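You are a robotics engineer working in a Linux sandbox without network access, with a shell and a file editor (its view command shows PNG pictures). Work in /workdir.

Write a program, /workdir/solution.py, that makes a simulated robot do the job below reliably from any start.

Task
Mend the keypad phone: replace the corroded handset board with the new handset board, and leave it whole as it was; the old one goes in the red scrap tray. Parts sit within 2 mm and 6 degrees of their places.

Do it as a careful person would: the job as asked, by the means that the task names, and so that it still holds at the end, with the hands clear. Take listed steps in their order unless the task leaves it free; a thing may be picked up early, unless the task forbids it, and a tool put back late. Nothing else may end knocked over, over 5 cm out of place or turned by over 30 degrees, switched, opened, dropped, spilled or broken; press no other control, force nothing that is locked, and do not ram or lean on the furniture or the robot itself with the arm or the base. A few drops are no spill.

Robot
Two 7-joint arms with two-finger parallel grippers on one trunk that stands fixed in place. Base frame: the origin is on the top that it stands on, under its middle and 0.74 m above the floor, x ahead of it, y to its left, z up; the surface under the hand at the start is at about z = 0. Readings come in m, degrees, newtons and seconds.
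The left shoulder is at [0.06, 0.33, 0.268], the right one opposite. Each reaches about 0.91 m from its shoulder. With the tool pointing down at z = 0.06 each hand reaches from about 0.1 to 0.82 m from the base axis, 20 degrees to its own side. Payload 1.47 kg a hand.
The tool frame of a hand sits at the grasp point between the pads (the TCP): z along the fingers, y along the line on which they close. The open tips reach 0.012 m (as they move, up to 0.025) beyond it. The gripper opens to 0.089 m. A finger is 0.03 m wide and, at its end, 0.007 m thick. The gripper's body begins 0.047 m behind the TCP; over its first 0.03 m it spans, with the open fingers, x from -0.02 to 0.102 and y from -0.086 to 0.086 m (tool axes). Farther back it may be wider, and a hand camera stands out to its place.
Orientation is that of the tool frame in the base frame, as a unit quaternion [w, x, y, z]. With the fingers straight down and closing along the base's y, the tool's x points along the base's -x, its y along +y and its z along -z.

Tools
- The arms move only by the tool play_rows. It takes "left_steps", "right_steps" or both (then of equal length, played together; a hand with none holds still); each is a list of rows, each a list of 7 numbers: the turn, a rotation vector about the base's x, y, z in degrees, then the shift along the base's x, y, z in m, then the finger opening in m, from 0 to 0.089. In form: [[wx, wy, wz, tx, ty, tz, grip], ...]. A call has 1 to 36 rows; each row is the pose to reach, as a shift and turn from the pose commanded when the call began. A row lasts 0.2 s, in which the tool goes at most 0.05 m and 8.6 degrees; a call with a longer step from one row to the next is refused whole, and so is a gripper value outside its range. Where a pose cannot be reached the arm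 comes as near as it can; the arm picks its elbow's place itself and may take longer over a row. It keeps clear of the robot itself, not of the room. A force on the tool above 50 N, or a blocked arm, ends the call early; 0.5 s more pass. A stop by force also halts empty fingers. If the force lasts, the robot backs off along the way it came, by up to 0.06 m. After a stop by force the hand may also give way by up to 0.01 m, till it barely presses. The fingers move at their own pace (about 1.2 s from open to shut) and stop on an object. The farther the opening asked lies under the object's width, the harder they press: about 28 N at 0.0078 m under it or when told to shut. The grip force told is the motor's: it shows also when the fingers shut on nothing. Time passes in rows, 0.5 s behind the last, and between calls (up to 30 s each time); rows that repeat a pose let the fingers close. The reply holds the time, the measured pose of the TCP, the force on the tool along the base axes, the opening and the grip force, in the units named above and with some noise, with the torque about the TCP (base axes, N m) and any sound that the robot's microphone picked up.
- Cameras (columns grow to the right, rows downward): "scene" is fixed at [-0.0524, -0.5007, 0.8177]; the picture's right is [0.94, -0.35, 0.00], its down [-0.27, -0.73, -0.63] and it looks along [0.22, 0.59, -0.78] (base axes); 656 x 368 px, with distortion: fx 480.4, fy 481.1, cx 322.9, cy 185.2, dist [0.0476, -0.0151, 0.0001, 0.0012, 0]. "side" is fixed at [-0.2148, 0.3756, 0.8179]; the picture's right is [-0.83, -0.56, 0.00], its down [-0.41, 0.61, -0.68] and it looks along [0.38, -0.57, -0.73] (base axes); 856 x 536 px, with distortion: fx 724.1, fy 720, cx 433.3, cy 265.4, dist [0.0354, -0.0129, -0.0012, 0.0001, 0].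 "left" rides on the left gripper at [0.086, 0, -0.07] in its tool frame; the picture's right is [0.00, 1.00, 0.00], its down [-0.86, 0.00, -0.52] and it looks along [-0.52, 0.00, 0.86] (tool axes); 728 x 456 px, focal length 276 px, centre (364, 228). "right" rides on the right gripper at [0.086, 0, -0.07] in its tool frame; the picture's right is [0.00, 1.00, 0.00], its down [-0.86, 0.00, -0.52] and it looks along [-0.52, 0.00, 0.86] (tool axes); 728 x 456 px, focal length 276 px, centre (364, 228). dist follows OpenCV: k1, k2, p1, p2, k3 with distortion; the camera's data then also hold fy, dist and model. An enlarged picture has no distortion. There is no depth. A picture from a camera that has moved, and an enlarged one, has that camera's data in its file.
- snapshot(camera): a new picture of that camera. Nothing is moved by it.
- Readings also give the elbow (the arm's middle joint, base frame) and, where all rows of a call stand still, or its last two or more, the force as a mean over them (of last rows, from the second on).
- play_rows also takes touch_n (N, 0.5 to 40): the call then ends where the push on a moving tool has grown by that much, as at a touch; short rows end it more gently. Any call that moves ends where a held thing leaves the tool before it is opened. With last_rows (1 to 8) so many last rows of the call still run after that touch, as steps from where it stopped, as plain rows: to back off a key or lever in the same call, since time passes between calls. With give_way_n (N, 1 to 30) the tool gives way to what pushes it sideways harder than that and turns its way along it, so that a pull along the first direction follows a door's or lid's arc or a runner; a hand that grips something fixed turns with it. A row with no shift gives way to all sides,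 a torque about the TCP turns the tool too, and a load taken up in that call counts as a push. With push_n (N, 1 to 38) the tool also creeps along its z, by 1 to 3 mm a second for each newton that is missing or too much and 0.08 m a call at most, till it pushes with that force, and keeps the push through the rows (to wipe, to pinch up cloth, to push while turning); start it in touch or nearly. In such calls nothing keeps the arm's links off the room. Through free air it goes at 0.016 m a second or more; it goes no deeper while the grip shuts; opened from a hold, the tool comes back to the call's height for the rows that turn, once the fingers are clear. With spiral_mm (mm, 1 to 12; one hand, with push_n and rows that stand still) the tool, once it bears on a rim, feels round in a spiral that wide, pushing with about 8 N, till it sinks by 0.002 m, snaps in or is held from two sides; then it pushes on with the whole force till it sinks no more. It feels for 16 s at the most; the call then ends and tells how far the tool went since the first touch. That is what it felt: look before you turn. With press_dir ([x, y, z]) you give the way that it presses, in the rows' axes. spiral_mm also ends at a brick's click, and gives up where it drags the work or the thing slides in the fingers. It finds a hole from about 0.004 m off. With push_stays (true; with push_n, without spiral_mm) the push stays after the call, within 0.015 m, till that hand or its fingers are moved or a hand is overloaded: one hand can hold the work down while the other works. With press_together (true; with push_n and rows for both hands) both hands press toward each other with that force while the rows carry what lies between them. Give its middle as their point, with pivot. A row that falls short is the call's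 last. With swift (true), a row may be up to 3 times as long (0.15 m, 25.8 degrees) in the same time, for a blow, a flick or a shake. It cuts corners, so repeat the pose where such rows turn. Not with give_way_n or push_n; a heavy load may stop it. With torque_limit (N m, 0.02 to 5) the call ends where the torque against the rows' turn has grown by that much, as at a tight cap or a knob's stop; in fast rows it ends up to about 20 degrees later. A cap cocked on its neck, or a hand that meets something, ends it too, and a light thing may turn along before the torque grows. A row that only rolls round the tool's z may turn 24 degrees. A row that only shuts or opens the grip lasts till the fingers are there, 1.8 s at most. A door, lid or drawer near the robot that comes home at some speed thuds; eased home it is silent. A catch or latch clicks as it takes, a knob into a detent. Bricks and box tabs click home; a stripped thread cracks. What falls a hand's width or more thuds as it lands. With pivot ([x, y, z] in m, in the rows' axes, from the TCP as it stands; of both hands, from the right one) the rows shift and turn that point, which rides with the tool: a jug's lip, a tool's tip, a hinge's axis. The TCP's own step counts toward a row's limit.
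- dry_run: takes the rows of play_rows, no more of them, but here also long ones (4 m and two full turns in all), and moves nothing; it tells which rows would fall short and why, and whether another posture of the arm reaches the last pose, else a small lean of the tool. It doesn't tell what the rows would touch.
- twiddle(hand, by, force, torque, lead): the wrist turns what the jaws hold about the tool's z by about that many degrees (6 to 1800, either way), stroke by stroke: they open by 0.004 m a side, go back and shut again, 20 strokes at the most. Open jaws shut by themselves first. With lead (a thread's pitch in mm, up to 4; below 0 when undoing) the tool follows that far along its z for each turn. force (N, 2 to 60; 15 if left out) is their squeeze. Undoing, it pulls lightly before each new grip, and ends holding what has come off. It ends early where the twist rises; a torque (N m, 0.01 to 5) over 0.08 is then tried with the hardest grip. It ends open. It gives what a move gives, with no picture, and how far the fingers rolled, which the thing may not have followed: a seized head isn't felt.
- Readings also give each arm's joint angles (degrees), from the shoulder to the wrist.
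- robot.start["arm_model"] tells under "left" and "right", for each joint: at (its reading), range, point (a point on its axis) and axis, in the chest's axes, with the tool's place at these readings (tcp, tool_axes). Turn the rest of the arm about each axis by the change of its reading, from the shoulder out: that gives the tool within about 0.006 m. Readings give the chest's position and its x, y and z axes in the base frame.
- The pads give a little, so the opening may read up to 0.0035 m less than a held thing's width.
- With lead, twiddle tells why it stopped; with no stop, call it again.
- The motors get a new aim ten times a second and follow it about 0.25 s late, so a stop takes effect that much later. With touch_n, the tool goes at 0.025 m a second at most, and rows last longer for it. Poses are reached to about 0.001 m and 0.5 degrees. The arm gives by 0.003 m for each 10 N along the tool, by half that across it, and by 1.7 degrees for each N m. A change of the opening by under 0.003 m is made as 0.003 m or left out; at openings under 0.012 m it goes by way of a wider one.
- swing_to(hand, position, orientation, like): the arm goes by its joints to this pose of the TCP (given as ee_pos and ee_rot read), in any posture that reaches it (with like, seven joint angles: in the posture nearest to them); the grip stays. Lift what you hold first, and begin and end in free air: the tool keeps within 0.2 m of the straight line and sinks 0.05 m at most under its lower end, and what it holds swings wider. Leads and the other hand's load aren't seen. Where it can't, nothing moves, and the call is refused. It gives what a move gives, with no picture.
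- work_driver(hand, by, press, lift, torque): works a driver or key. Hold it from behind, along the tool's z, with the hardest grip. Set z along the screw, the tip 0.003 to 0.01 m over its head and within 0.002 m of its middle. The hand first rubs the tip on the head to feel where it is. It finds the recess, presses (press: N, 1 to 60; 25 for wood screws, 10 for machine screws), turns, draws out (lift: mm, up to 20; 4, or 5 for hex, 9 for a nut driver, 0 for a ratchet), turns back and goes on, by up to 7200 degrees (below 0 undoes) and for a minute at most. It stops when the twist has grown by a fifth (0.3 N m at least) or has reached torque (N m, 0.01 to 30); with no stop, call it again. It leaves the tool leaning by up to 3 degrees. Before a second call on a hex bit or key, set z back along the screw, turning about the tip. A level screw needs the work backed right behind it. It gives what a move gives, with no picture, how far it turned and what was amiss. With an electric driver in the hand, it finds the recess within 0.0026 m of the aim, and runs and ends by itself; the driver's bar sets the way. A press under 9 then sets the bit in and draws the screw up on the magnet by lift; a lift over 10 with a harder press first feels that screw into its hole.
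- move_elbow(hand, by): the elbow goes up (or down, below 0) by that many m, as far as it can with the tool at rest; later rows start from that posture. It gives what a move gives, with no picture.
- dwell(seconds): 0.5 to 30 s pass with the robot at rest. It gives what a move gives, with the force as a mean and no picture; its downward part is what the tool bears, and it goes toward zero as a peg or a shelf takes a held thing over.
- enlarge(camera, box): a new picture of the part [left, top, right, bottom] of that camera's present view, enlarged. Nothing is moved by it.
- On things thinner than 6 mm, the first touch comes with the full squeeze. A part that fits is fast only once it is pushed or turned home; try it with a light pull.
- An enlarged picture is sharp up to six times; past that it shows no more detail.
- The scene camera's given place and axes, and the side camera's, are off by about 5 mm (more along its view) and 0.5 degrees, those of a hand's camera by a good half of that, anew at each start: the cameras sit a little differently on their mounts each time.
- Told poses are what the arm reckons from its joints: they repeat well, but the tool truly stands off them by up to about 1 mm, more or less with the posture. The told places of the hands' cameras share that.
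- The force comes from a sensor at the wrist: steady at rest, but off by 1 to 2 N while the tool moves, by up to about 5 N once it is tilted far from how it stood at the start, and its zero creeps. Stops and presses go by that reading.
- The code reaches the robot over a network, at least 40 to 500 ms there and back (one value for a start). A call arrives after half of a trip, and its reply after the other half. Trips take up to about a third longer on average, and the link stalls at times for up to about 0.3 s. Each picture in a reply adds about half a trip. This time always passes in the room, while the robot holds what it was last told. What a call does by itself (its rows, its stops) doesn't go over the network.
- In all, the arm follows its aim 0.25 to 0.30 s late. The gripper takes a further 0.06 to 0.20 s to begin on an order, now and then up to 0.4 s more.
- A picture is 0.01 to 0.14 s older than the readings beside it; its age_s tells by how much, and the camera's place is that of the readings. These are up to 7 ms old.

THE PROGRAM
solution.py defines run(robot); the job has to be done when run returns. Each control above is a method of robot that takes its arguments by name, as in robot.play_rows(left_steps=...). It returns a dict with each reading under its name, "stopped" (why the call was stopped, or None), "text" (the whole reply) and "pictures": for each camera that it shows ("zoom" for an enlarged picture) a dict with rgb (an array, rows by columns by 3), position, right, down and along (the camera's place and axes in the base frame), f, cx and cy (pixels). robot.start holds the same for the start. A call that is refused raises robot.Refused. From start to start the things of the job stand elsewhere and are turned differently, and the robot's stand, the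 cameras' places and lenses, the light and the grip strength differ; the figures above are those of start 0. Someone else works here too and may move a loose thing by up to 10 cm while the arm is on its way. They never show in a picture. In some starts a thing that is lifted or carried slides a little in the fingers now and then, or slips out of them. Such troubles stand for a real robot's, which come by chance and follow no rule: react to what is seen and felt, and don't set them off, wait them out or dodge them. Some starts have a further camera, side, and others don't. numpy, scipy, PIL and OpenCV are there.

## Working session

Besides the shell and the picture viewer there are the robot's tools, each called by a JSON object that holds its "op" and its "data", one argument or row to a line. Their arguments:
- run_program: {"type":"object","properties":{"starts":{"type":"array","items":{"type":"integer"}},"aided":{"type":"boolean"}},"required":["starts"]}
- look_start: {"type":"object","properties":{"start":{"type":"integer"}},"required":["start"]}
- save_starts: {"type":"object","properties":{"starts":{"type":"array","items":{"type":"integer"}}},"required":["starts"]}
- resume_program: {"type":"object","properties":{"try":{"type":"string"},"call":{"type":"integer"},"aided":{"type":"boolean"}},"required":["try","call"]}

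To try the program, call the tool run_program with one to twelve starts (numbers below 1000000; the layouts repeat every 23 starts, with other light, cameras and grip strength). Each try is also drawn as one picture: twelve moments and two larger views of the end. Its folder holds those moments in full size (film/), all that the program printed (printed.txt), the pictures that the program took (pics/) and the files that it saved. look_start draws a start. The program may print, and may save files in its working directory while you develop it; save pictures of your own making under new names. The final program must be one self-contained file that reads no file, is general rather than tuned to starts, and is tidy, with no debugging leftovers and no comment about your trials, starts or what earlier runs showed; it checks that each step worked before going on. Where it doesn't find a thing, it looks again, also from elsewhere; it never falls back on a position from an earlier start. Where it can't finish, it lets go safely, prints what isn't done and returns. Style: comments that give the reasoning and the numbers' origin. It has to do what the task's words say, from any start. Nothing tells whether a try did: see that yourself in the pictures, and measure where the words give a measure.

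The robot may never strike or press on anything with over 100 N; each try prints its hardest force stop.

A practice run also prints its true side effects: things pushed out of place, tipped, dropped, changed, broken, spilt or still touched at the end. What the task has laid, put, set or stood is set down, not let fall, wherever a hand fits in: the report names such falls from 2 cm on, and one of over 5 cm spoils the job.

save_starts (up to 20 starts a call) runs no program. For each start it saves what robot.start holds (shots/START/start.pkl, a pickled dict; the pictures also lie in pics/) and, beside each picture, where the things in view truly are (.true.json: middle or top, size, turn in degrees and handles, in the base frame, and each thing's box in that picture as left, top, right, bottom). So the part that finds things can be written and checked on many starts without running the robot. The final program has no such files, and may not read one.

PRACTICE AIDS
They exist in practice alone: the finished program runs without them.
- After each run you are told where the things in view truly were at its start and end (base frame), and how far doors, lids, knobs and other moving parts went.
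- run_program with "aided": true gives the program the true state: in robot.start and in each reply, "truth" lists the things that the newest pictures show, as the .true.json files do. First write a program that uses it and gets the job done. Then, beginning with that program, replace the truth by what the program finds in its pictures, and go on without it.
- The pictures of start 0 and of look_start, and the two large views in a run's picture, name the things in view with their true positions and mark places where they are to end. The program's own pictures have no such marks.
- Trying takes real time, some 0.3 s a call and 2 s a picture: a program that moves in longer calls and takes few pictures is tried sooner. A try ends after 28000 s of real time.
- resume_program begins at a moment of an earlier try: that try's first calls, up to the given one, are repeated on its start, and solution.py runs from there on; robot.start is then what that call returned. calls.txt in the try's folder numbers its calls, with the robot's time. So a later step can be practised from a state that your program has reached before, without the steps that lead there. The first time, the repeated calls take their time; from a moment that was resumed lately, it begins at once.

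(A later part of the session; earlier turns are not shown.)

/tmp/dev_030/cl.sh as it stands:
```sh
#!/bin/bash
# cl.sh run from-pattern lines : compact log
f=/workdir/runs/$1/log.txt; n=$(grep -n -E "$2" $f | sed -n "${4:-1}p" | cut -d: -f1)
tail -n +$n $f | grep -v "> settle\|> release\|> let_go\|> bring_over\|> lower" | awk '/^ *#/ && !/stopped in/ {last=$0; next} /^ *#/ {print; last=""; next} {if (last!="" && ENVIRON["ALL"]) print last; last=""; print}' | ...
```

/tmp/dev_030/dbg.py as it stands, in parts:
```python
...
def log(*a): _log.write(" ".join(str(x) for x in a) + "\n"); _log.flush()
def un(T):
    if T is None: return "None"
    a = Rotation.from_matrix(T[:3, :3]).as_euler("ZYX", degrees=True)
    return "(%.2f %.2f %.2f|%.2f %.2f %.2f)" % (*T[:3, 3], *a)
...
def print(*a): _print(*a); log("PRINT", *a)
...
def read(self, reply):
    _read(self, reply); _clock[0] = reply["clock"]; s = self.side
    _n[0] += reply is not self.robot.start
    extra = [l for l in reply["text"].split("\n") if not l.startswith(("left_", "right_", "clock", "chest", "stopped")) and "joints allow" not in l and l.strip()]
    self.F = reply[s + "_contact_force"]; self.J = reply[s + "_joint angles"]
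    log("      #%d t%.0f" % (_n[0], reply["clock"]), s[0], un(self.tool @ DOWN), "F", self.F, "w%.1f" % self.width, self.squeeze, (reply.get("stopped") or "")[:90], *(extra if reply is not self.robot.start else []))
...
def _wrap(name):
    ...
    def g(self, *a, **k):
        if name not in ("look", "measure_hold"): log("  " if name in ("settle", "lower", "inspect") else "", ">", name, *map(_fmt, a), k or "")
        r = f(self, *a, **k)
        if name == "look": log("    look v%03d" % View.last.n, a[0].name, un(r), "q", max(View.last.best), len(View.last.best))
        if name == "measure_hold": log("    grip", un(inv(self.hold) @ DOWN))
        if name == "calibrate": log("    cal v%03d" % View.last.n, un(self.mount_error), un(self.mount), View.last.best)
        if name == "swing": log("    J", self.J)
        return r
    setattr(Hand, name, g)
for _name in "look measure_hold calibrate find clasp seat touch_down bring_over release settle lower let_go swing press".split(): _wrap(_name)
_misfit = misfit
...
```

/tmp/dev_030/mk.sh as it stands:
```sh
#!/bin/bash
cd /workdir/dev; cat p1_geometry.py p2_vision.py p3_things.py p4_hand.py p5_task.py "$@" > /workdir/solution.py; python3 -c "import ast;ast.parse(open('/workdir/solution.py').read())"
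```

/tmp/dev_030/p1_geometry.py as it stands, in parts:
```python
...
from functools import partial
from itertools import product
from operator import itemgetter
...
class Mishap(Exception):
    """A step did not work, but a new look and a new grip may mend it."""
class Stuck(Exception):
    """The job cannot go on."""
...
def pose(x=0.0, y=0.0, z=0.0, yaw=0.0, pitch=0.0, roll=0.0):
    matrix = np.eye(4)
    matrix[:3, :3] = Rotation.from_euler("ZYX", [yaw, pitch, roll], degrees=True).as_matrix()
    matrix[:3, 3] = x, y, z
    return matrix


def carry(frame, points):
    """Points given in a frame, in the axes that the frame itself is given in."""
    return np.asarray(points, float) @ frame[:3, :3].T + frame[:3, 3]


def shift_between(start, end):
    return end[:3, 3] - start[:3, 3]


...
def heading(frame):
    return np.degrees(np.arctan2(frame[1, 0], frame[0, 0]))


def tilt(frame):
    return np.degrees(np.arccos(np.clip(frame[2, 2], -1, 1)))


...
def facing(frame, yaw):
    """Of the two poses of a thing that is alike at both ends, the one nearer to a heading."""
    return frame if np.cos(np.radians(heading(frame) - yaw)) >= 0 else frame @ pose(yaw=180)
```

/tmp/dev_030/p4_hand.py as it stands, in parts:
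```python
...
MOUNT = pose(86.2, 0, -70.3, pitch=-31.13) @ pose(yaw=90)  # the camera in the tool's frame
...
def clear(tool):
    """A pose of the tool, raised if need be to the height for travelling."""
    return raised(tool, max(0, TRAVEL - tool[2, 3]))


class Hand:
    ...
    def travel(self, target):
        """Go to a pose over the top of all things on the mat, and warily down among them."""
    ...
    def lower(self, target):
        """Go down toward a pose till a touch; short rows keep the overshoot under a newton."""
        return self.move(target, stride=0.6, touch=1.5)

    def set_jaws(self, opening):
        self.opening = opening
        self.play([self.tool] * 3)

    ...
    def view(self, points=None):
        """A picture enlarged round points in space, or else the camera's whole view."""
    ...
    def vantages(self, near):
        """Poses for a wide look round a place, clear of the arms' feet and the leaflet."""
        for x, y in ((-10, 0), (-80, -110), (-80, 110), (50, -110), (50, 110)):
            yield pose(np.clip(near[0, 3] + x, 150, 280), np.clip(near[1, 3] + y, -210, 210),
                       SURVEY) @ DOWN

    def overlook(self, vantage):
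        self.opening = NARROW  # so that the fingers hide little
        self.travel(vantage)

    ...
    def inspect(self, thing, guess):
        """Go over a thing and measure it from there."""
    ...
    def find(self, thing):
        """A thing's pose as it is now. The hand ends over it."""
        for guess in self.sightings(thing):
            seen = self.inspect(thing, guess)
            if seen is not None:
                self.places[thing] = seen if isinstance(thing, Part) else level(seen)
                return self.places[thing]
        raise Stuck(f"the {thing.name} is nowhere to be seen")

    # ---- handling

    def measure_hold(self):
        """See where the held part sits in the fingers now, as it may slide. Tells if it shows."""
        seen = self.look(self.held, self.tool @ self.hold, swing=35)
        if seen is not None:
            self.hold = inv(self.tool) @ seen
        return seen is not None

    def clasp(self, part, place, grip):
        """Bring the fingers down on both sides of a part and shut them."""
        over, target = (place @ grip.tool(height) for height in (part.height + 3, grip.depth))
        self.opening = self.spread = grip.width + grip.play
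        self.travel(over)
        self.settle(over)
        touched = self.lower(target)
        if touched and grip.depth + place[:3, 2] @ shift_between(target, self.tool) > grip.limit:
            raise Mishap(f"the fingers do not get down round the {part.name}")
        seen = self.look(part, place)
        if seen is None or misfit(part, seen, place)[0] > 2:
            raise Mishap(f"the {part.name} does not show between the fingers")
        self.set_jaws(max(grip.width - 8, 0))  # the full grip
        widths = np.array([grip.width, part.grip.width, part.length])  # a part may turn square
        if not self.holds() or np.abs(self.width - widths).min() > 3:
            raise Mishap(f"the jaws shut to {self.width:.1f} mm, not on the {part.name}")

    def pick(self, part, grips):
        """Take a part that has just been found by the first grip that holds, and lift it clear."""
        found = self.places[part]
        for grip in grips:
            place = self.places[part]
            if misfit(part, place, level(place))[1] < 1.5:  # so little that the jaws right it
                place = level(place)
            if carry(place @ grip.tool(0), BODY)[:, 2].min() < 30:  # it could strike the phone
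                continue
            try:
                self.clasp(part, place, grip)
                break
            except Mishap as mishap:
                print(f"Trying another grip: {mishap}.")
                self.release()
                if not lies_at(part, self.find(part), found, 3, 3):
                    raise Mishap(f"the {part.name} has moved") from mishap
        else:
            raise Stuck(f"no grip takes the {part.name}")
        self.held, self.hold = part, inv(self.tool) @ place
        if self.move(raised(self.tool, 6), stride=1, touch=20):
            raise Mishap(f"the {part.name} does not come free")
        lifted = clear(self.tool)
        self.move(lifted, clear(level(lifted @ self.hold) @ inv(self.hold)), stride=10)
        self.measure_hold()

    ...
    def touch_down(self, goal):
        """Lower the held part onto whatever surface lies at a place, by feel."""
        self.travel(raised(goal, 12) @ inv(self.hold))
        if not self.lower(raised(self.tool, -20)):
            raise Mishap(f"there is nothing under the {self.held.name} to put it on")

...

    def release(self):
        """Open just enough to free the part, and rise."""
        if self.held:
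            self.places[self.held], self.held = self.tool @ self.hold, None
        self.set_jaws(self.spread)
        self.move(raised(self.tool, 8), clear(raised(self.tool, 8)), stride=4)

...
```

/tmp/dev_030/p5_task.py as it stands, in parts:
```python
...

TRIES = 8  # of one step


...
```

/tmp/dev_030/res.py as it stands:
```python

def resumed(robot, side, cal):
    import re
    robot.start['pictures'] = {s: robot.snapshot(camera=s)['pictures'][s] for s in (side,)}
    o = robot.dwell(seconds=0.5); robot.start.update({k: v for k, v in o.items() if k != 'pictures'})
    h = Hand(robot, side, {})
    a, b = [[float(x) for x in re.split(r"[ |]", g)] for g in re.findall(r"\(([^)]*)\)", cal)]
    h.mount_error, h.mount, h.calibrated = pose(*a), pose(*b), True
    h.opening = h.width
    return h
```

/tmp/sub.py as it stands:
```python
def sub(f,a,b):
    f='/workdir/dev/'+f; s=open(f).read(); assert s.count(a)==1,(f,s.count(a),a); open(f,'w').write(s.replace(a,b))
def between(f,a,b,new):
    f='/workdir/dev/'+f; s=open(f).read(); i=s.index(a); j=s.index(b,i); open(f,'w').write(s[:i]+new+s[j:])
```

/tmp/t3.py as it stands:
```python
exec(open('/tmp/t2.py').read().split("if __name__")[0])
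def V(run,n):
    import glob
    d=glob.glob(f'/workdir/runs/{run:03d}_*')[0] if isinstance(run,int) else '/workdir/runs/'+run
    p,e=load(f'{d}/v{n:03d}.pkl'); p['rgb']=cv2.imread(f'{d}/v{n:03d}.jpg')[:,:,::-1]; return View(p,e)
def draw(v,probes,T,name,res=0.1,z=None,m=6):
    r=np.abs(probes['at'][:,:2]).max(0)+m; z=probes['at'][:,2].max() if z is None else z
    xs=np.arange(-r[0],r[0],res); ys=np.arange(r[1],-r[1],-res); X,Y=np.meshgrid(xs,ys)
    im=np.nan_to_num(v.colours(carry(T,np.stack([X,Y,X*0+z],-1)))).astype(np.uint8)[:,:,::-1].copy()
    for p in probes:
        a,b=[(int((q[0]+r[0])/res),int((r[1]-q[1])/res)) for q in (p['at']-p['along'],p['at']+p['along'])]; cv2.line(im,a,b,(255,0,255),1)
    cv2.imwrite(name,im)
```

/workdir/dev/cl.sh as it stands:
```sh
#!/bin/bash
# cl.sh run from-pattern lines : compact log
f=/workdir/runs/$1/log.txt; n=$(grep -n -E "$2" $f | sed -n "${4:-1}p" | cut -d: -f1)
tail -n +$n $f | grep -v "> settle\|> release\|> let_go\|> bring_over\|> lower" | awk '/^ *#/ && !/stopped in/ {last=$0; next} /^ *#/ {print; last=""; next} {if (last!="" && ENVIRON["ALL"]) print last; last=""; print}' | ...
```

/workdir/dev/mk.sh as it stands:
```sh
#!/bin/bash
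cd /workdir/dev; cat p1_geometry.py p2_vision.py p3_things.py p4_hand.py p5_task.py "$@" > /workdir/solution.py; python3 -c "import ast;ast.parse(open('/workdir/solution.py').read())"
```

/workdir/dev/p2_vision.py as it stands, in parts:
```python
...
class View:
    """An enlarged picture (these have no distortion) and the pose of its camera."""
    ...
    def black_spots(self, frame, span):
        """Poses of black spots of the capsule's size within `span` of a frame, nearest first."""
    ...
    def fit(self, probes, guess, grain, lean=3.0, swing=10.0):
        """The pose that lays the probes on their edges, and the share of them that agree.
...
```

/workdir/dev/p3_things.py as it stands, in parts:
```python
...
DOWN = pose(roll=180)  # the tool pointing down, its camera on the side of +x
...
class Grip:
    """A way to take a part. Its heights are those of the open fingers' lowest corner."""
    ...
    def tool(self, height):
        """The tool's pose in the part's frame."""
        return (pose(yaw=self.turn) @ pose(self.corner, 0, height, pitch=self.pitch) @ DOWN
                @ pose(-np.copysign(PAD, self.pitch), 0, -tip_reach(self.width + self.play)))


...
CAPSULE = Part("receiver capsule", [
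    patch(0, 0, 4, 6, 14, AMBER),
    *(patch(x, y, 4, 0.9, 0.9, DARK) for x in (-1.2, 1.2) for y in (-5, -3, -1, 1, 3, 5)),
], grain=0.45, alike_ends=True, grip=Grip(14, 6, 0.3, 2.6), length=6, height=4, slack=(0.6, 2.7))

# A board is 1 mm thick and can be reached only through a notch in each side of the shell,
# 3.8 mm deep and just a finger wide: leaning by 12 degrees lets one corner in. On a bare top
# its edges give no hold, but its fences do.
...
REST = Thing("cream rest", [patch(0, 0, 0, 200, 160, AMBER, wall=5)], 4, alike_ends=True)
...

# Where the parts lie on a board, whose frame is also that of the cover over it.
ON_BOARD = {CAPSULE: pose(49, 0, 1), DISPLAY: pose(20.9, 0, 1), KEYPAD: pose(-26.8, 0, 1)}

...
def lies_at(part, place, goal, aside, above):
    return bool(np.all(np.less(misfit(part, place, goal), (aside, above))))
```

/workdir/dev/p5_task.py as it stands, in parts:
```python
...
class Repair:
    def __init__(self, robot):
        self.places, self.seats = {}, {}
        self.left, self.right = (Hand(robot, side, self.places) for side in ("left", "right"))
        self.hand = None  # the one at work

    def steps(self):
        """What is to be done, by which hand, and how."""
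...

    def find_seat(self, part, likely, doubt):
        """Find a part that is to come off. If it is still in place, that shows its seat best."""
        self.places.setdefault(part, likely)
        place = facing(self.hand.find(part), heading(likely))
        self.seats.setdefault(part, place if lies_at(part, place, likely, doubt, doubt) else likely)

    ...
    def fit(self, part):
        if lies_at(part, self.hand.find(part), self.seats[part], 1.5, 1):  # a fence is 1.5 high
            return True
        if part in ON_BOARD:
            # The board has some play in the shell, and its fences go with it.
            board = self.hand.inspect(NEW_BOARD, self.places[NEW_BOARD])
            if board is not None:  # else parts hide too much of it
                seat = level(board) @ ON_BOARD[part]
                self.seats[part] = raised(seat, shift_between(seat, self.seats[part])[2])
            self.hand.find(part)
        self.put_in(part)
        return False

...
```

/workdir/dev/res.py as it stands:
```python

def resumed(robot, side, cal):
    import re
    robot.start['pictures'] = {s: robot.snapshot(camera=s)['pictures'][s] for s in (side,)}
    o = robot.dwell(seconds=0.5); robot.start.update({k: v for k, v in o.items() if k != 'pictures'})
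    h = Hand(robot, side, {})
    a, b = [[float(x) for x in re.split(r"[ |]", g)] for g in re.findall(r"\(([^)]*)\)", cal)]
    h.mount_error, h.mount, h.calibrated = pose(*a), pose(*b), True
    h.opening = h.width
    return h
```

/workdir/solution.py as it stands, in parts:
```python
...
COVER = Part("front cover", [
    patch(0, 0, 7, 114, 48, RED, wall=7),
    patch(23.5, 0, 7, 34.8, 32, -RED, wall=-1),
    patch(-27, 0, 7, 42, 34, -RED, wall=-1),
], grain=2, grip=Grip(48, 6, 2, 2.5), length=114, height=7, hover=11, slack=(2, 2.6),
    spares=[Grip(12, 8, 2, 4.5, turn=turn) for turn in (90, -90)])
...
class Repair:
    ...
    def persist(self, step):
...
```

```bash
cd /workdir; cat > /tmp/e.py <<'E'
exec(open('/tmp/sub.py').read())
sub('p3_things.py','''
# A board is 1 mm thick''','''
# Overturned, it is taken with the corner on which the fingers then roll it. The leaning grips
# clear what lies beside it, but roll it less.
ROLLING = [Grip(14, 8, -3, 2.6, corner=-5.5, pitch=pitch, turn=turn)
           for pitch in (-1, -25) for turn in (0, 180)]

# A board is 1 mm thick''')
sub('p3_things.py','''
# Where the parts lie on''','''PEDESTAL = pose(16, -39, 7, yaw=90)  # the middle one, where the hand has room to lie nearly flat

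# Where the parts lie on''')
sub('p4_hand.py','''    # ---- handling
''','''    def find_overturned(self, near):
        """Where the capsule shows its black side. From straight above, any height will do."""
        def spots(frame, span):
            corners = carry(frame, list(product((-span, span), (-span, span), [0])))
            return self.view(corners).black_spots(frame, span)

        for vantage in self.vantages(near):
            self.overlook(vantage)
            for spot in spots(pose(*near[:2, 3], 10), 85):  # it falls within 60 mm
                self.overlook(pose(*spot[:2, 3], 110, self.inward) @ DOWN @ pose(-MOUNT[0, 3]))
                for seen in spots(spot, 25):
                    return seen
        raise Stuck(f"the {CAPSULE.name} is nowhere to be seen")

    # ---- handling
''')
sub('p4_hand.py','''    def release(self):''','''    def roll(self, spot, grip, stand):
        """Take the capsule at whatever height it lies, and tip it over on a stand."""
        high, low = (pose(*spot[:2, 3], z, heading(spot)) @ grip.tool(0) for z in (36, grip.depth))
        self.opening = self.spread = grip.width + grip.play
        self.travel(high)
        if not self.lower(low):
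            raise Mishap(f"the fingers do not get down round the {CAPSULE.name}")
        self.squeeze_on(CAPSULE, grip)
        self.held, self.hold = CAPSULE, inv(grip.tool(0))
        self.travel(clear(stand @ inv(self.hold)))
        # A block of 6 by 4 mm topples from 56 degrees on.
        self.touch_down(stand @ pose(pitch=-66 - grip.pitch))
        self.release()
        self.places[CAPSULE] = stand

    def release(self):''')
sub('p4_hand.py','''        self.set_jaws(max(grip.width - 8, 0))  # the full grip
''','''        self.squeeze_on(part, grip)

    def squeeze_on(self, part, grip):
        self.set_jaws(max(grip.width - 8, 0))  # the full grip
''')
sub('p5_task.py','''    def find_seat(self''','''    def find(self, part):
        """Find a part. A capsule that has slipped and overturned is rolled face up again."""
        hand = self.hand
        try:
            return hand.find(part)
        except Stuck:
            if part is not CAPSULE:
                raise
        stand = hand.find(REST) @ PEDESTAL
        for grip in (next(self.rolling), *[ROLLING[0]] * 4):
            hand.roll(facing(hand.find_overturned(self.places[part]), heading(stand)), grip, stand)
            seen = hand.inspect(part, stand)
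            if seen is not None and tilt(seen) < 20:
                self.places[part] = seen
                return seen
        raise Mishap(f"the {part.name} does not come to lie face up")

    def find_seat(self''')
sub('p5_task.py','''facing(self.hand.find(part), heading(likely))''','''facing(self.find(part), heading(likely))''')
sub('p5_task.py','''if lies_at(part, self.hand.find(part), self.seats[part], 1.5, 1):''','''if lies_at(part, self.find(part), self.seats[part], 1.5, 1):''')
sub('p5_task.py','''        self.hand = None  # the one at work
''','''        self.hand = None  # the one at work
        self.rolling = cycle(ROLLING)  # so that each new try takes another
''')
sub('p1_geometry.py','import product','import cycle, product')
sub('dbg.py','let_go swing press','let_go swing press roll find_overturned')
sub('dbg.py','''        if name == "swing"''','''        if name == "find_overturned": log("    spot v%03d" % View.last.n, un(r))
        if name == "swing"''')
E
python3 /tmp/e.py; dev/mk.sh dbg.py
```

```text
(no output)
```

```bash
cd /workdir; cat > /tmp/e.py <<'E'
exec(open('/tmp/sub.py').read())
sub('p4_hand.py','CAPSULE, inv(grip.tool(0))','CAPSULE, inv(grip.tool(0)) @ pose(yaw=grip.turn)')
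E
python3 /tmp/e.py; dev/mk.sh dbg.py
```

```text
(no output)
```

{"op": "run_program", "data": {
  "starts": [34,35]
}}

```text
start 34: the program ran to its end; ended at 535 s after 284 calls; force stops 0; side effects: none; picture: runs/031_start34/film.png
truly, at the start (base frame, m): new handset board middle [0.079, -0.15, 0.015], turned -94.0 degrees; keypad middle [0.163, 0.0, 0.031], turned -90.0 degrees; small display middle [0.211, 0.0, 0.029], turned -90.0 degrees; front cover middle [0.19, 0.0, 0.029], turned -90.0 degrees; scrap top [0.248, -0.181, 0.006], turned -88.0 degrees; leaflet middle [0.474, 0.015, 0.133], turned -83.0 degrees; red scrap tray middle [0.248, -0.181, 0.015], turned -88.0 degrees; cream cover rest middle [0.185, 0.185, 0.008], turned -90.0 degrees; washer middle [0.247, -0.447, 0.015], turned -90.0 degrees; washer middle [0.247, -0.492, 0.015], turned -90.0 degrees; clamp jaw middle [0.18, -0.451, 0.015], turned -90.0 degrees
truly, at the end (base frame, m): new handset board middle [0.19, 0.0, 0.027], turned -90.0 degrees; keypad middle [0.163, 0.0, 0.031], turned -90.0 degrees; small display middle [0.211, 0.0, 0.029], turned -90.0 degrees; receiver capsule middle [0.239, 0.0, 0.029], turned -91.0 degrees; front cover middle [0.19, 0.0, 0.029], turned -90.0 degrees; corroded handset board middle [0.248, -0.182, 0.007], turned -178.0 degrees; scrap top [0.248, -0.181, 0.006], turned -88.0 degrees; washer middle [0.247, -0.492, 0.015], turned -90.0 degrees; thumb nut middle [0.247, -0.56, 0.014], turned -90.0 degrees; washer middle [0.247, -0.447, 0.015], turned -90.0 degrees; cleaned circuit board middle [0.185, -0.545, 0.015], turned -90.0 degrees; brown return box right front ear middle [0.271, 0.631, 0.002], turned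 to -0.0 degrees (shut 90.0, open 0.0); leaflet middle [0.469, -0.74, 0.133], turned -90.0 degrees; clamp jaw middle [0.18, -0.451, 0.015], turned -90.0 degrees; grey clamp rest middle [0.185, -0.515, 0.008], turned -90.0 degrees; mended orange phone middle [0.15, 0.465, 0.008], turned -90.0 degrees
truly, parts that move: brown return box right front ear turns from 90 (shut) to 0 (open) degrees: -0 at the start, -0 to -0 on the way, -0 at the end; brown return box inner wall turns from 90 (shut) to 0 (open) degrees: -0 at the start, -0 to -0 on the way, -0 at the end; brown return box wall top turns from 90 (shut) to 0 (open) degrees: -0 at the start, -0 to -0 on the way, -0 at the end; brown return box front wall turns from 90 (shut) to 0 (open) degrees: -0 at the start, -0 to -0 on the way, -0 at the end; brown return box right side turns from 90 (shut) to 0 (open) degrees: 0 at the start, 0 to 0 on the way, 0 at the end

start 35: the program ran to its end; ended at 546 s after 282 calls; force stops 0; side effects: none; picture: runs/031_start35/film.png
truly, at the start (base frame, m): new handset board middle [0.092, -0.117, 0.015], turned -102.0 degrees; keypad middle [0.163, 0.0, 0.031], turned -90.0 degrees; small display middle [0.211, 0.0, 0.029], turned -90.0 degrees; front cover middle [0.19, 0.0, 0.029], turned -90.0 degrees; scrap top [0.245, -0.2, 0.006], turned -79.0 degrees; leaflet middle [0.463, -0.102, 0.133], turned -85.0 degrees; red scrap tray middle [0.245, -0.2, 0.015], turned -79.0 degrees; washer middle [0.247, -0.447, 0.015], turned -90.0 degrees; washer middle [0.247, -0.492, 0.015], turned -90.0 degrees; cream cover rest middle [0.185, 0.185, 0.008], turned -90.0 degrees; clamp jaw middle [0.18, -0.451, 0.015], turned -90.0 degrees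; purple board rest middle [0.084, -0.155, 0.008], turned -102.0 degrees; clamp jaw middle [0.12, -0.451, 0.015], turned -90.0 degrees; thumb nut middle [0.247, -0.56, 0.014], turned -90.0 degrees; grey clamp rest middle [0.185, -0.515, 0.008], turned -90.0 degrees
truly, at the end (base frame, m): new handset board middle [0.19, 0.0, 0.027], turned -90.0 degrees; keypad middle [0.163, 0.0, 0.031], turned -90.0 degrees; small display middle [0.211, 0.0, 0.029], turned -90.0 degrees; receiver capsule middle [0.239, 0.0, 0.029], turned -89.0 degrees; front cover middle [0.19, 0.0, 0.029], turned -90.0 degrees; corroded handset board middle [0.245, -0.201, 0.007], turned -169.0 degrees; scrap top [0.245, -0.2, 0.006], turned -79.0 degrees; washer middle [0.247, -0.492, 0.015], turned -90.0 degrees; thumb nut middle [0.247, -0.56, 0.014], turned -90.0 degrees; washer middle [0.247, -0.447, 0.015], turned -90.0 degrees; cleaned circuit board middle [0.185, -0.545, 0.015], turned -90.0 degrees; leaflet middle [0.469, -0.74, 0.133], turned -90.0 degrees; clamp jaw middle [0.18, -0.451, 0.015], turned -90.0 degrees; grey clamp rest middle [0.185, -0.515, 0.008], turned -90.0 degrees; mended orange phone middle [0.15, 0.465, 0.008], turned -90.0 degrees; copper heat sink middle [0.12, -0.555, 0.012], turned -90.0 degrees
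```

```bash
cd /workdir; cat runs/031_start3[45]/printed.txt; python3 dev/sm.py 031
```

```text
34 cal 1.0 1.0 q<.75: O0.72 | none  | picks  | lowers  | press 24 snap1 | prints 0 END 534.7
35 cal 0.96 0.96 q<.75: O0.72 | none  | picks  | lowers  | press 24 snap1 | prints 0 END 545.8
```

```bash
cd /workdir; grep " cal v" runs/030_start3[45]/log.txt; sed -n '100,108p' runs/030_start34/calls.txt | cut -c1-100; sed -n '92,98p' runs/030_start35/calls.txt | cut -c1-100
cat > dev/r1.py <<'E'
CAL = "@CAL@"; NEAR = pose(@NEAR@)
def run(robot):
    h = resumed(robot, "right", CAL)
    robot.start["pictures"]["left"] = robot.start["pictures"]["right"]
    repair = Repair(robot); h.places = repair.places; repair.right = repair.hand = h
    repair.places[CAPSULE] = NEAR; repair.places[REST] = pose(185, 185, 7)
    find = h.find; first = [1]
    def f(thing):
        if thing is CAPSULE and first: first.pop(); raise Stuck("skipped")
        return find(thing)
    h.find = f
    try:
        repair.seats[COVER] = pose(190, 0, 26)
        repair.persist(partial(repair.lay_aside, CAPSULE)); print("done")
    except Exception: log(traceback.format_exc()); print(traceback.format_exc()[-400:])
E
cat > dev/r1.sh <<'E'
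#!/bin/bash
cd /workdir; c=$(grep " cal v" runs/$1/log.txt | head -1 | sed 's/.*cal v[0-9]* //; s/\[.*//'); sed "s/@CAL@/$c/; s/@NEAR@/$2/" dev/r1.py > dev/r1_.py; dev/mk.sh dbg.py res.py r1_.py
E
chmod +x dev/r1.sh; dev/r1.sh 030_start34 "207,186,39"; tail -18 solution.py | head -4
```

```text
runs/030_start34/log.txt:    cal v008 (1.25 -2.20 6.40|-0.19 -0.02 0.02) (86.80 0.59 -70.20|90.02 -0.09 -31.10) [1.0, 1.0, 1.0]
runs/030_start35/log.txt:    cal v008 (1.35 -1.56 -2.33|-0.21 -0.03 0.05) (86.00 0.67 -70.40|90.03 0.10 -31.10) [0.96, 0.96, 0.96]
100 197.0 s play_rows
101 197.2 s enlarge
102 200.6 s play_rows
103 202.4 s play_rows
104 204.4 s play_rows
105 206.8 s play_rows
106 207.1 s enlarge
107 209.6 s play_rows
108 209.8 s enlarge
92 181.7 s enlarge
93 184.0 s play_rows
94 185.8 s play_rows
95 187.8 s play_rows
96 190.3 s play_rows
97 190.6 s enlarge
98 193.4 s play_rows
    h.mount_error, h.mount, h.calibrated = pose(*a), pose(*b), True
    h.opening = h.width
    return h
CAL = "(1.25 -2.20 6.40|-0.19 -0.02 0.02) (86.80 0.59 -70.20|90.02 -0.09 -31.10) "; NEAR = pose(207,186,39)
```

{"op": "resume_program", "data": {
  "try": "030_start34",
  "call": 104
}}

```text
start 34: the program ran to its end; ended at 844 s after 237 calls; force stops 0; side effects: none; picture: runs/032_start34/film.png
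truly, at the start (base frame, m): new handset board middle [0.079, -0.15, 0.015], turned -94.0 degrees; keypad middle [0.163, 0.0, 0.031], turned -90.0 degrees; small display middle [0.211, 0.0, 0.029], turned -90.0 degrees; front cover middle [0.19, 0.0, 0.029], turned -90.0 degrees; scrap top [0.248, -0.181, 0.006], turned -88.0 degrees; leaflet middle [0.474, 0.015, 0.133], turned -83.0 degrees; red scrap tray middle [0.248, -0.181, 0.015], turned -88.0 degrees; cream cover rest middle [0.185, 0.185, 0.008], turned -90.0 degrees; washer middle [0.247, -0.447, 0.015], turned -90.0 degrees; washer middle [0.247, -0.492, 0.015], turned -90.0 degrees; clamp jaw middle [0.18, -0.451, 0.015], turned -90.0 degrees
truly, at the end (base frame, m): new handset board middle [0.079, -0.15, 0.015], turned -94.0 degrees; keypad middle [0.162, 0.179, 0.01], turned -90.0 degrees; small display middle [0.249, 0.182, 0.009], turned -90.0 degrees; receiver capsule middle [0.204, 0.184, 0.01], turned -87.0 degrees; front cover middle [0.218, 0.238, 0.01], turned -90.0 degrees; corroded handset board middle [0.19, 0.0, 0.027], turned -90.0 degrees; scrap top [0.248, -0.181, 0.006], turned -88.0 degrees; cream cover rest middle [0.185, 0.185, 0.008], turned -90.0 degrees; mended orange phone middle [0.15, 0.465, 0.008], turned -90.0 degrees; leaflet middle [0.474, 0.015, 0.133], turned -83.0 degrees; brown return box right front ear middle [0.271, 0.631, 0.002], turned to -0.0 degrees (shut 90.0, open 0.0); red scrap tray middle [0.248, -0.181, 0.015], turned -88.0 degrees; brown return box inner wall middle [0.15, 0.577, 0.002], turned to -0.0 degrees (shut 90.0, open 0.0); purple board rest middle [0.076, -0.188, 0.008], turned -94.0 degrees; brown return box wall top middle [0.15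, 0.605, 0.002], turned to -0.0 degrees (shut 90.0, open 0.0); brown return box front wall middle [0.15, 0.632, 0.002], turned to -0.0 degrees (shut 90.0, open 0.0)
truly, parts that move: brown return box right front ear turns from 90 (shut) to 0 (open) degrees: -0 at the start, -0 to -0 on the way, -0 at the end; brown return box inner wall turns from 90 (shut) to 0 (open) degrees: -0 at the start, -0 to -0 on the way, -0 at the end; brown return box wall top turns from 90 (shut) to 0 (open) degrees: -0 at the start, -0 to -0 on the way, -0 at the end; brown return box front wall turns from 90 (shut) to 0 (open) degrees: -0 at the start, -0 to -0 on the way, -0 at the end; brown return box right side turns from 90 (shut) to 0 (open) degrees: 0 at the start, 0 to 0 on the way, 0 at the end
Trying again: the jaws shut to 5.5 mm, not on the receiver capsule.
Traceback (most recent call last):
  File "solution.py", line 1048, in run
    repair.persist(partial(repair.lay_aside, CAPSULE)); print("done")
    ~~~~~~~~~~~~~~^^^^^^^^^^^^^^^^^^^^^^^^^^^^^^^^^^^^
  File "solution.py", line 851, in persist
    raise Stuck("several tries did not do it")
<run_path>.Stuck: several tries did not do it
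```

```bash
cd /workdir; cat runs/032_start34/printed.txt | head; ALL=1 W=150 dev/cl.sh 032_start34 "find cream" 70 1
```

```text
Trying again: the jaws shut to 5.5 mm, not on the receiver capsule.
Traceback (most recent call last):
  File "solution.py", line 1048, in run
    repair.persist(partial(repair.lay_aside, CAPSULE)); print("done")
    ~~~~~~~~~~~~~~^^^^^^^^^^^^^^^^^^^^^^^^^^^^^^^^^^^^
  File "solution.py", line 851, in persist
    raise Stuck("several tries did not do it")
<run_path>.Stuck: several tries did not do it

> find cream rest 
#1 t209 r (174.9 185.2 189.1|-0.2 -0.0 -0.2) F [-0.1, -0.4, 0.2] w15.5 0.1  m 1.0 -0.1
v002 cream rest (185.8 185.2 6.6|-0.1 -0.0 0.0) q 1.0 2
> find cream rest 
#3 t212 r (175.7 185.8 191.2|0.3 0.0 -0.1) F [0.0, -0.2, 0.1] w15.5 0.0  m 0.2 0.3
v004 cream rest (185.7 185.4 6.7|-0.1 -0.0 0.1) q 1.0 2
> find_overturned (207.0 186.0 39.0|0.0 0.0 0.0) 
#7 t218 r (178.9 112.0 109.9|69.8 -0.3 0.0) F [0.1, -0.3, 0.0] w15.5 0.2  spot
v008 (207.7 191.5 10.0|0.0 0.0 0.0)
> roll (207.7 191.5 10.0|0.0 0.0 0.0) G(t0 c-6 p-1 w14) (201.6 146.3 13.7|89.8 0.0 0.0) 
#12 t234 r (217.4 192.5 36.6|-0.3 -0.9 0.2) F [0.1, -0.6, 0.7] w21.5 0.4 T9
#13 t236 r (217.3 192.5 36.5|-0.3 -0.9 0.2) F [0.0, -0.5, 0.3] w5.5 0.1 
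PRINT Trying again: the jaws shut to 5.5 mm, not on the capsule.
#15 t240 r (217.2 191.9 66.1|-0.3 -0.9 0.2) F [-0.1, -0.6, 0.2] w21.5 0.1 
> find cream rest 
#16 t243 r (175.2 185.2 190.4|0.1 0.1 -0.2) F [-0.1, -0.5, 0.5] w15.5 0.0  m 0.3 0.2
v017 cream rest (186.0 185.4 6.7|-0.1 -0.0 0.1) q 1.0 2
> find capsule 
#18 t246 r (207.3 186.0 75.6|0.2 0.0 -0.1) F [0.1, -0.5, 0.2] w19.5 0.0  m 9.6 2.5
v019 capsule None q 0.4 205
#22 t253 r (223.8 179.6 189.7|-0.2 0.0 -0.0) F [-0.2, -0.4, 0.1] w15.5 0.0 
v023 capsule None q 0.3 205
#24 t264 r (222.3 179.0 189.8|-0.1 -0.0 -0.1) F [-0.1, -0.4, 0.2] w15.5 0.1 
v025 capsule None q 0.3 205
#26 t275 r (217.0 186.9 189.7|-0.1 -0.0 -0.1) F [-0.1, -0.6, 0.2] w15.5 0.0 
v027 capsule None q 0.3 205
#28 t287 r (217.7 187.2 189.7|0.3 -0.1 0.5) F [-0.3, -0.5, 0.2] w15.5 0.1 
v029 capsule None q 0.3 205
#32 t302 r (221.7 193.7 190.2|-0.1 -0.1 0.1) F [-0.1, -0.5, 0.1] w15.5 0.0 
v033 capsule None q 0.3 205
#34 t314 r (221.4 193.4 190.2|-0.1 -0.1 0.1) F [0.0, -0.6, -0.1] w15.5 0.0 
v035 capsule None q 0.2 205
#36 t326 r (221.0 184.9 188.9|-0.0 0.3 -0.2) F [0.1, -0.8, -0.1] w15.5 0.1 
v037 capsule None q 0.2 205
#38 t337 r (221.6 185.8 189.9|0.4 -0.1 0.1) F [-0.2, -0.7, 0.0] w15.5 0.0 
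v039 capsule None q 0.3 205
#42 t352 r (222.2 175.5 190.0|-0.1 0.2 -0.2) F [-0.2, -0.8, 0.0] w15.5 0.1 
v043 capsule None q 0.3 205
#44 t364 r (219.6 175.2 189.9|-0.1 -0.2 0.0) F [-0.2, -0.9, -0.1] w15.5 0.1 
v045 capsule None q 0.3 205
#46 t377 r (221.6 184.4 190.3|-0.1 0.4 0.1) F [-0.2, -0.9, 0.1] w15.5 0.0 
v047 capsule None q 0.3 205
#48 t389 r (221.4 184.4 189.4|-0.1 -0.2 0.1) F [-0.2, -0.8, 0.0] w15.5 0.1 
v049 capsule None q 0.3 205
#52 t405 r (217.7 182.7 188.9|0.1 0.2 0.1) F [-0.1, -1.1, -0.2] w15.5 0.1 
v053 capsule None q 0.3 205
#54 t418 r (217.1 182.1 190.2|0.0 -0.1 -0.2) F [-0.1, -0.8, 0.0] w15.5 0.0 
v055 capsule None q 0.3 205
#56 t430 r (218.0 190.7 189.5|0.1 0.2 0.1) F [-0.1, -0.7, 0.1] w15.5 0.0 
v057 capsule None q 0.2 205
#58 t441 r (217.2 189.7 190.5|0.0 0.2 0.2) F [-0.2, -0.9, 0.0] w15.5 0.1 
v059 capsule None q 0.2 205
#62 t455 r (216.6 176.7 190.0|0.0 -0.1 -0.2) F [0.0, -0.9, 0.0] w15.5 0.1 
v063 capsule None q 0.3 205
#64 t467 r (215.6 176.2 189.3|0.0 0.2 0.2) F [-0.1, -0.8, -0.1] w15.5 0.1 
v065 capsule None q 0.3 205
#66 t478 r (216.5 185.4 190.0|0.1 0.2 0.2) F [-0.1, -1.0, -0.2] w15.5 0.0 
v067 capsule None q 0.3 205
#68 t490 r (215.5 184.8 190.1|-0.4 -0.1 -0.2) F [-0.2, -0.7, -0.1] w15.5 0.0 
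v069 capsule None q 0.3 205
> find cream rest 
#70 t502 r (176.2 184.7 189.5|0.1 -0.1 0.4) F [0.1, -0.9, -0.1] w15.5 0.0  m 0.2 0.2
v071 cream rest (185.8 185.5 6.7|-0.1 -0.1 0.0) q 1.0 2
> find_overturned (207.0 186.0 39.0|0.0 0.0 0.0) 
#74 t508 r (178.9 112.2 110.5|69.8 0.1 -0.1) F [0.1, -0.7, -0.1] w15.5 0.1 
```

```bash
cd /workdir; ALL=1 W=130 dev/cl.sh 032_start34 "find_overturned" 75 2
```

```text
> find_overturned (207.0 186.0 39.0|0.0 0.0 0.0) 
#74 t508 r (178.9 112.2 110.5|69.8 0.1 -0.1) F [0.1, -0.7, -0.1] w15.5 0.1  spot
v075 (207.7 192.0 10.0|0.0 0.0 0.0)
> roll (207.7 192.0 10.0|0.0 0.0 0.0) G(t180 c-6 p-1 w14) (201.7 146.5 13.7|89.8 0.0 0.0) 
#79 t525 r (198.9 191.9 35.2|180.0 -1.0 0.1) F [0.1, -0.7, 0.6] w21.5 0.0 T11
#81 t532 r (201.5 155.7 66.3|90.0 -0.8 0.0) F [-0.1, -0.8, -0.1] w14.0 16.9 
> touch_down (201.7 146.5 13.7|89.8 -65.0 -0.0) 
#84 t540 r (201.2 127.0 41.4|90.2 -66.2 -0.0) F [0.0, -1.0, 0.4] w14.0 17.2 T8
#87 t548 r (201.9 146.4 66.2|90.0 -0.1 -0.0) F [-0.1, -0.6, -0.1] w19.5 0.0  m 5.9 -15.9
v088 capsule None q 0.2 205
> find_overturned (201.7 146.5 13.7|89.8 0.0 0.0) 
#91 t558 r (171.1 69.9 109.5|70.0 0.3 -0.0) F [-0.1, -0.6, -0.1] w15.5 0.0  spot
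v092 (201.9 149.0 10.0|-90.0 0.0 0.0)
> roll (201.9 149.0 10.0|90.0 0.0 0.0) G(t0 c-6 p-1 w14) (201.7 146.5 13.7|89.8 0.0 0.0) 
#96 t571 r (202.1 158.0 40.2|90.4 -0.9 0.3) F [0.2, -0.3, 0.3] w21.5 0.6 T3
#98 t575 r (202.1 157.0 65.9|89.8 -0.8 -0.0) F [0.0, -0.6, -0.1] w14.5 22.3 
> touch_down (201.7 146.5 13.7|89.8 -65.0 -0.0) 
#101 t583 r (200.6 128.0 40.2|89.6 -65.9 0.2) F [-0.1, -0.8, 0.4] w14.5 21.7 T9
#104 t591 r (202.0 146.5 66.7|89.8 0.0 -0.0) F [0.2, -0.7, 0.0] w19.2 0.1  m 1.7 0.1
v105 capsule (201.8 145.6 13.1|89.3 -10.9 2.4) q 0.9 4 m 156.2 -13.1 m 49.0 7.1 m 156.2 -13.1 m 0.8 0.6
> clasp capsule (201.8 145.6 13.1|89.3 0.0 0.0) G(t0 c15 p0 w14) 
#109 t601 r (202.0 146.6 39.9|89.1 0.0 -0.0) F [0.0, -0.9, 0.7] w19.2 0.1 T12 m 0.5 0.4
v110 capsule (201.3 145.2 13.2|88.3 0.1 3.0) q 0.9 4 m 0.5 0.4
#113 t608 r (201.9 146.1 65.7|89.5 -0.1 0.0) F [0.1, -0.7, 0.0] w14.0 21.5  m 0.9 0.7
v114 capsule (201.6 145.1 39.6|87.6 0.3 2.1) q 0.9 4 grip (-0.4 0.8 25.9|1.9 -0.4 -2.2)
#115 t612 r (207.1 187.4 66.7|1.7 -0.3 -1.9) F [-0.1, -0.8, -0.1] w14.0 21.4  m 0.6 -0.1
v116 capsule (206.9 186.4 40.5|-0.3 0.4 0.6) q 0.9 4 grip (-0.4 0.9 26.0|2.2 -0.7 -2.6)
> touch_down (207.0 185.4 6.7|-0.1 0.0 0.0) 
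#118 t620 r (206.7 186.5 33.3|1.8 -0.5 -2.5) F [0.0, -0.9, 0.6] w14.0 21.2 T21
#120 t625 r (207.0 186.9 65.4|1.8 -0.8 -2.8) F [-0.1, -1.0, -0.1] w20.0 0.0 
> find cream rest 
#121 t627 r (175.3 185.1 190.4|0.2 0.1 0.2) F [0.1, -1.1, -0.1] w16.0 0.1  m 0.1 0.2
v122 cream rest (185.6 185.4 6.7|-0.1 -0.0 0.0) q 1.0 2
> find capsule 
#123 t630 r (207.2 185.7 66.0|-0.2 0.1 -0.1) F [0.0, -0.9, 0.1] w20.0 0.0  m 0.9 -0.4
v124 capsule (207.6 184.9 6.0|-0.4 -13.2 2.7) q 0.9 4 m 187.6 -20.1 m 0.6 0.0 m 187.6 -20.1 m 1.0 0.7
> clasp capsule (207.6 184.9 6.0|-0.4 0.0 0.0) G(t0 c15 p0 w14) 
#130 t644 r (207.9 185.2 32.9|-0.4 -0.1 0.1) F [-0.2, -0.9, 0.5] w20.0 0.2 T12 m 0.7 0.9
v131 capsule (206.9 185.4 6.6|-0.9 0.4 3.2) q 0.9 4 m 0.7 0.9
#134 t651 r (207.8 185.0 65.2|-0.4 -0.1 0.1) F [-0.1, -0.8, 0.1] w14.0 18.0  m 1.2 1.6
v135 capsule (206.3 185.0 39.6|-2.1 0.9 3.1) q 0.9 4 grip (0.4 1.1 25.7|1.6 -0.9 -3.1)
#136 t653 r (207.6 187.1 66.5|1.7 -0.7 -3.3) F [-0.4, -1.1, -0.1] w14.0 18.0  m 0.6 -0.1
v137 capsule (207.4 185.4 40.6|-0.2 0.4 0.1) q 0.9 4 grip (0.3 1.3 25.7|2.0 -1.2 -3.6)
> touch_down (206.6 185.4 6.7|-0.1 0.0 0.0) 
#139 t660 r (207.3 187.0 33.6|1.7 -1.2 -3.2) F [-0.1, -0.9, 0.3] w14.0 18.4 T21
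#141 t665 r (207.3 187.6 65.9|1.7 -1.5 -3.5) F [-0.1, -0.7, -0.2] w20.5 0.0 
> find cream rest 
#142 t668 r (175.1 184.8 189.6|0.0 0.3 0.1) F [0.0, -0.8, -0.2] w16.5 0.0  m 0.1 0.1
v143 cream rest (185.6 185.3 6.6|-0.1 -0.0 0.1) q 1.0 2
> find capsule 
```

```bash
cd /workdir; cat > /tmp/a4.py <<'E'
exec(open('/tmp/t3.py').read())
import re
ims=[]
for run,n,g in (('032_start34',124,pose(207.6,184.9,6.3,-.4)),('032_start34',131,pose(206.9,185.4,6.6,-.9)),('031_start34',None,None)):
    if n is None:
        m=re.findall(r"look v(\d+) receiver capsule \(([^)]*)\)",open(f'runs/{run}/log.txt').read())[4]; n=int(m[0]); g=pose(*[float(x) for x in re.split(r"[ |]",m[1])][:4])
    v=V(run,n); T,q=v.fit(CAPSULE.probes,g,.45); print(un(T),q)
    draw(v,CAPSULE.probes,T,'/tmp/o.png',res=0.04,m=4); ims.append(cv2.imread('/tmp/o.png'))
cv2.imwrite('/tmp/m.png',np.hstack(ims))
E
python3 /tmp/a4.py
```

```text
[208.39 184.83   7.73   2.01   3.15  -0.08] 0.5
[206.93 185.44   6.57  -0.93   0.41   3.25] 0.9464285714285714
[207.43 185.17   7.55  -0.01   0.21   0.09] 1.0
```

View /tmp/m.png

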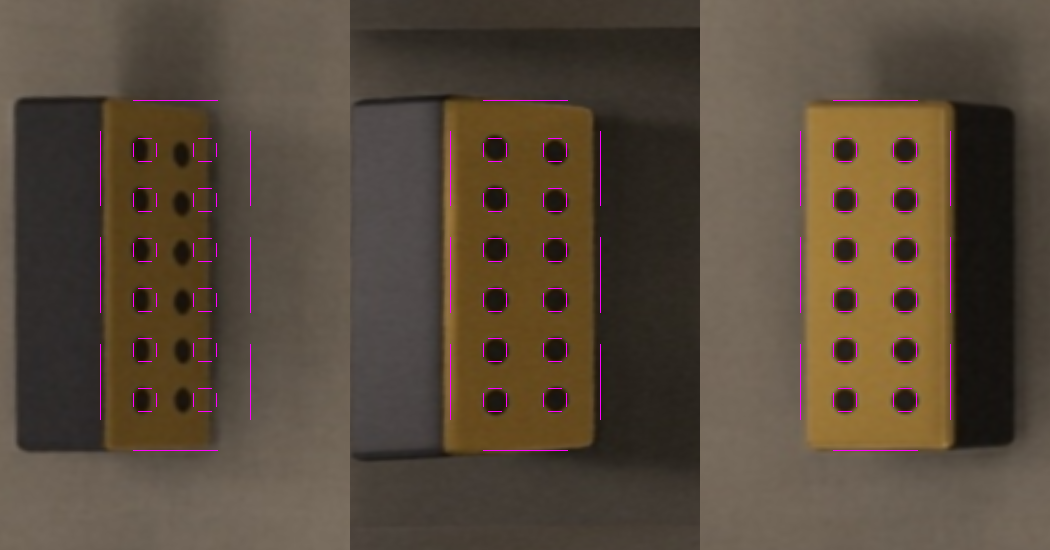

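```bash
cd /workdir; cat > /tmp/e.py <<'E'
exec(open('/tmp/sub.py').read())
between('p5_task.py','''    def find(self, part):''','''    def find_seat(self''','''    def find(self, part):
        """Find a part. A capsule that has slipped and overturned is first rolled face up."""
        if part is CAPSULE:
            with suppress(Stuck):
                if tilt(self.hand.find(part)) < UPRIGHT:
                    return self.places[part]
            self.persist(self.roll_capsule)
        return self.hand.find(part)

    def roll_capsule(self):
        hand, last = self.hand, self.places[CAPSULE]
        seen = hand.inspect(CAPSULE, last)
        if seen is not None and tilt(seen) < UPRIGHT:
            return True
        stand = hand.find(REST) @ PEDESTAL
        spot = hand.find_overturned(last)
        if spot is None:
            return True
        free = norm(shift_between(spot, stand)) < 15
        hand.roll(facing(spot, heading(stand)), ROLLING[0] if free else next(self.rolling), stand)
        return False

''')
sub('p5_task.py','''TRIES = 8  # of one step
''','''TRIES = 10   # of one step
UPRIGHT = 4  # a capsule on its side that faces the camera seems face up, but leaning by 8 or more
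''')
sub('p4_hand.py','''                    return seen
        raise Stuck(f"the {CAPSULE.name} is nowhere to be seen")
''','''                    return seen
        return None
''')
sub('p4_hand.py','''"""Where the capsule shows its black side. From straight above, any height will do."""''','''"""Where the capsule shows a black side, if it does. It is measured from straight above,
        where its unknown height does not matter."""''')
sub('p4_hand.py','''        found = self.places[part]
        for grip in grips:
            place = self.places[part]
''','''        found = place = self.places[part]
        for grip in grips:
''')
sub('p4_hand.py','''                if not lies_at(part, self.find(part), found, 3, 3):
''','''                place = self.inspect(part, place)
                if place is None or not lies_at(part, place, found, 3, 3):
''')
E
python3 /tmp/e.py; dev/r1.sh 030_start34 "207,186,39"
```

```text
(no output)
```

{"op": "resume_program", "data": {
  "try": "030_start34",
  "call": 104
}}

```text
start 34: the program ran to its end; ended at 433 s after 100 calls; force stops 0; side effects: none; picture: runs/033_start34/film.png
truly, at the start (base frame, m): new handset board middle [0.079, -0.15, 0.015], turned -94.0 degrees; keypad middle [0.163, 0.0, 0.031], turned -90.0 degrees; small display middle [0.211, 0.0, 0.029], turned -90.0 degrees; front cover middle [0.19, 0.0, 0.029], turned -90.0 degrees; scrap top [0.248, -0.181, 0.006], turned -88.0 degrees; leaflet middle [0.474, 0.015, 0.133], turned -83.0 degrees; red scrap tray middle [0.248, -0.181, 0.015], turned -88.0 degrees; cream cover rest middle [0.185, 0.185, 0.008], turned -90.0 degrees; washer middle [0.247, -0.447, 0.015], turned -90.0 degrees; washer middle [0.247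, -0.492, 0.015], turned -90.0 degrees; clamp jaw middle [0.18, -0.451, 0.015], turned -90.0 degrees
truly, at the end (base frame, m): new handset board middle [0.079, -0.15, 0.015], turned -94.0 degrees; keypad middle [0.162, 0.179, 0.01], turned -90.0 degrees; small display middle [0.249, 0.182, 0.009], turned -90.0 degrees; receiver capsule middle [0.206, 0.184, 0.009], turned -90.0 degrees; front cover middle [0.218, 0.238, 0.01], turned -90.0 degrees; corroded handset board middle [0.19, 0.0, 0.027], turned -90.0 degrees; scrap top [0.248, -0.181, 0.006], turned -88.0 degrees; cream cover rest middle [0.185, 0.185, 0.008], turned -90.0 degrees; mended orange phone middle [0.15, 0.465, 0.008], turned -90.0 degrees; leaflet middle [0.474, 0.015, 0.133], turned -83.0 degrees; brown return box right front ear middle [0.271, 0.631, 0.002], turned to -0.0 degrees (shut 90.0, open 0.0); red scrap tray middle [0.248, -0.181, 0.015], turned -88.0 degrees; brown return box inner wall middle [0.15, 0.577, 0.002], turned to -0.0 degrees (shut 90.0, open 0.0); purple board rest middle [0.076, -0.188, 0.008], turned -94.0 degrees; brown return box wall top middle [0.15, 0.605, 0.002], turned to -0.0 degrees (shut 90.0, open 0.0); brown return box front wall middle [0.15, 0.632, 0.002], turned to -0.0 degrees (shut 90.0, open 0.0)
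truly, parts that move: brown return box right front ear turns from 90 (shut) to 0 (open) degrees: -0 at the start, -0 to -0 on the way, -0 at the end; brown return box inner wall turns from 90 (shut) to 0 (open) degrees: -0 at the start, -0 to -0 on the way, -0 at the end; brown return box wall top turns from 90 (shut) to 0 (open) degrees: -0 at the start, -0 to -0 on the way, -0 at the end; brown return box front wall turns from 90 (shut) to 0 (open) degrees: -0 at the start, -0 to -0 on the way, -0 at the end; brown return box right side turns from 90 (shut) to 0 (open) degrees: 0 at the start, 0 to 0 on the way, 0 at the end
Trying again: the jaws shut to 5.5 mm, not on the receiver capsule.
done
```

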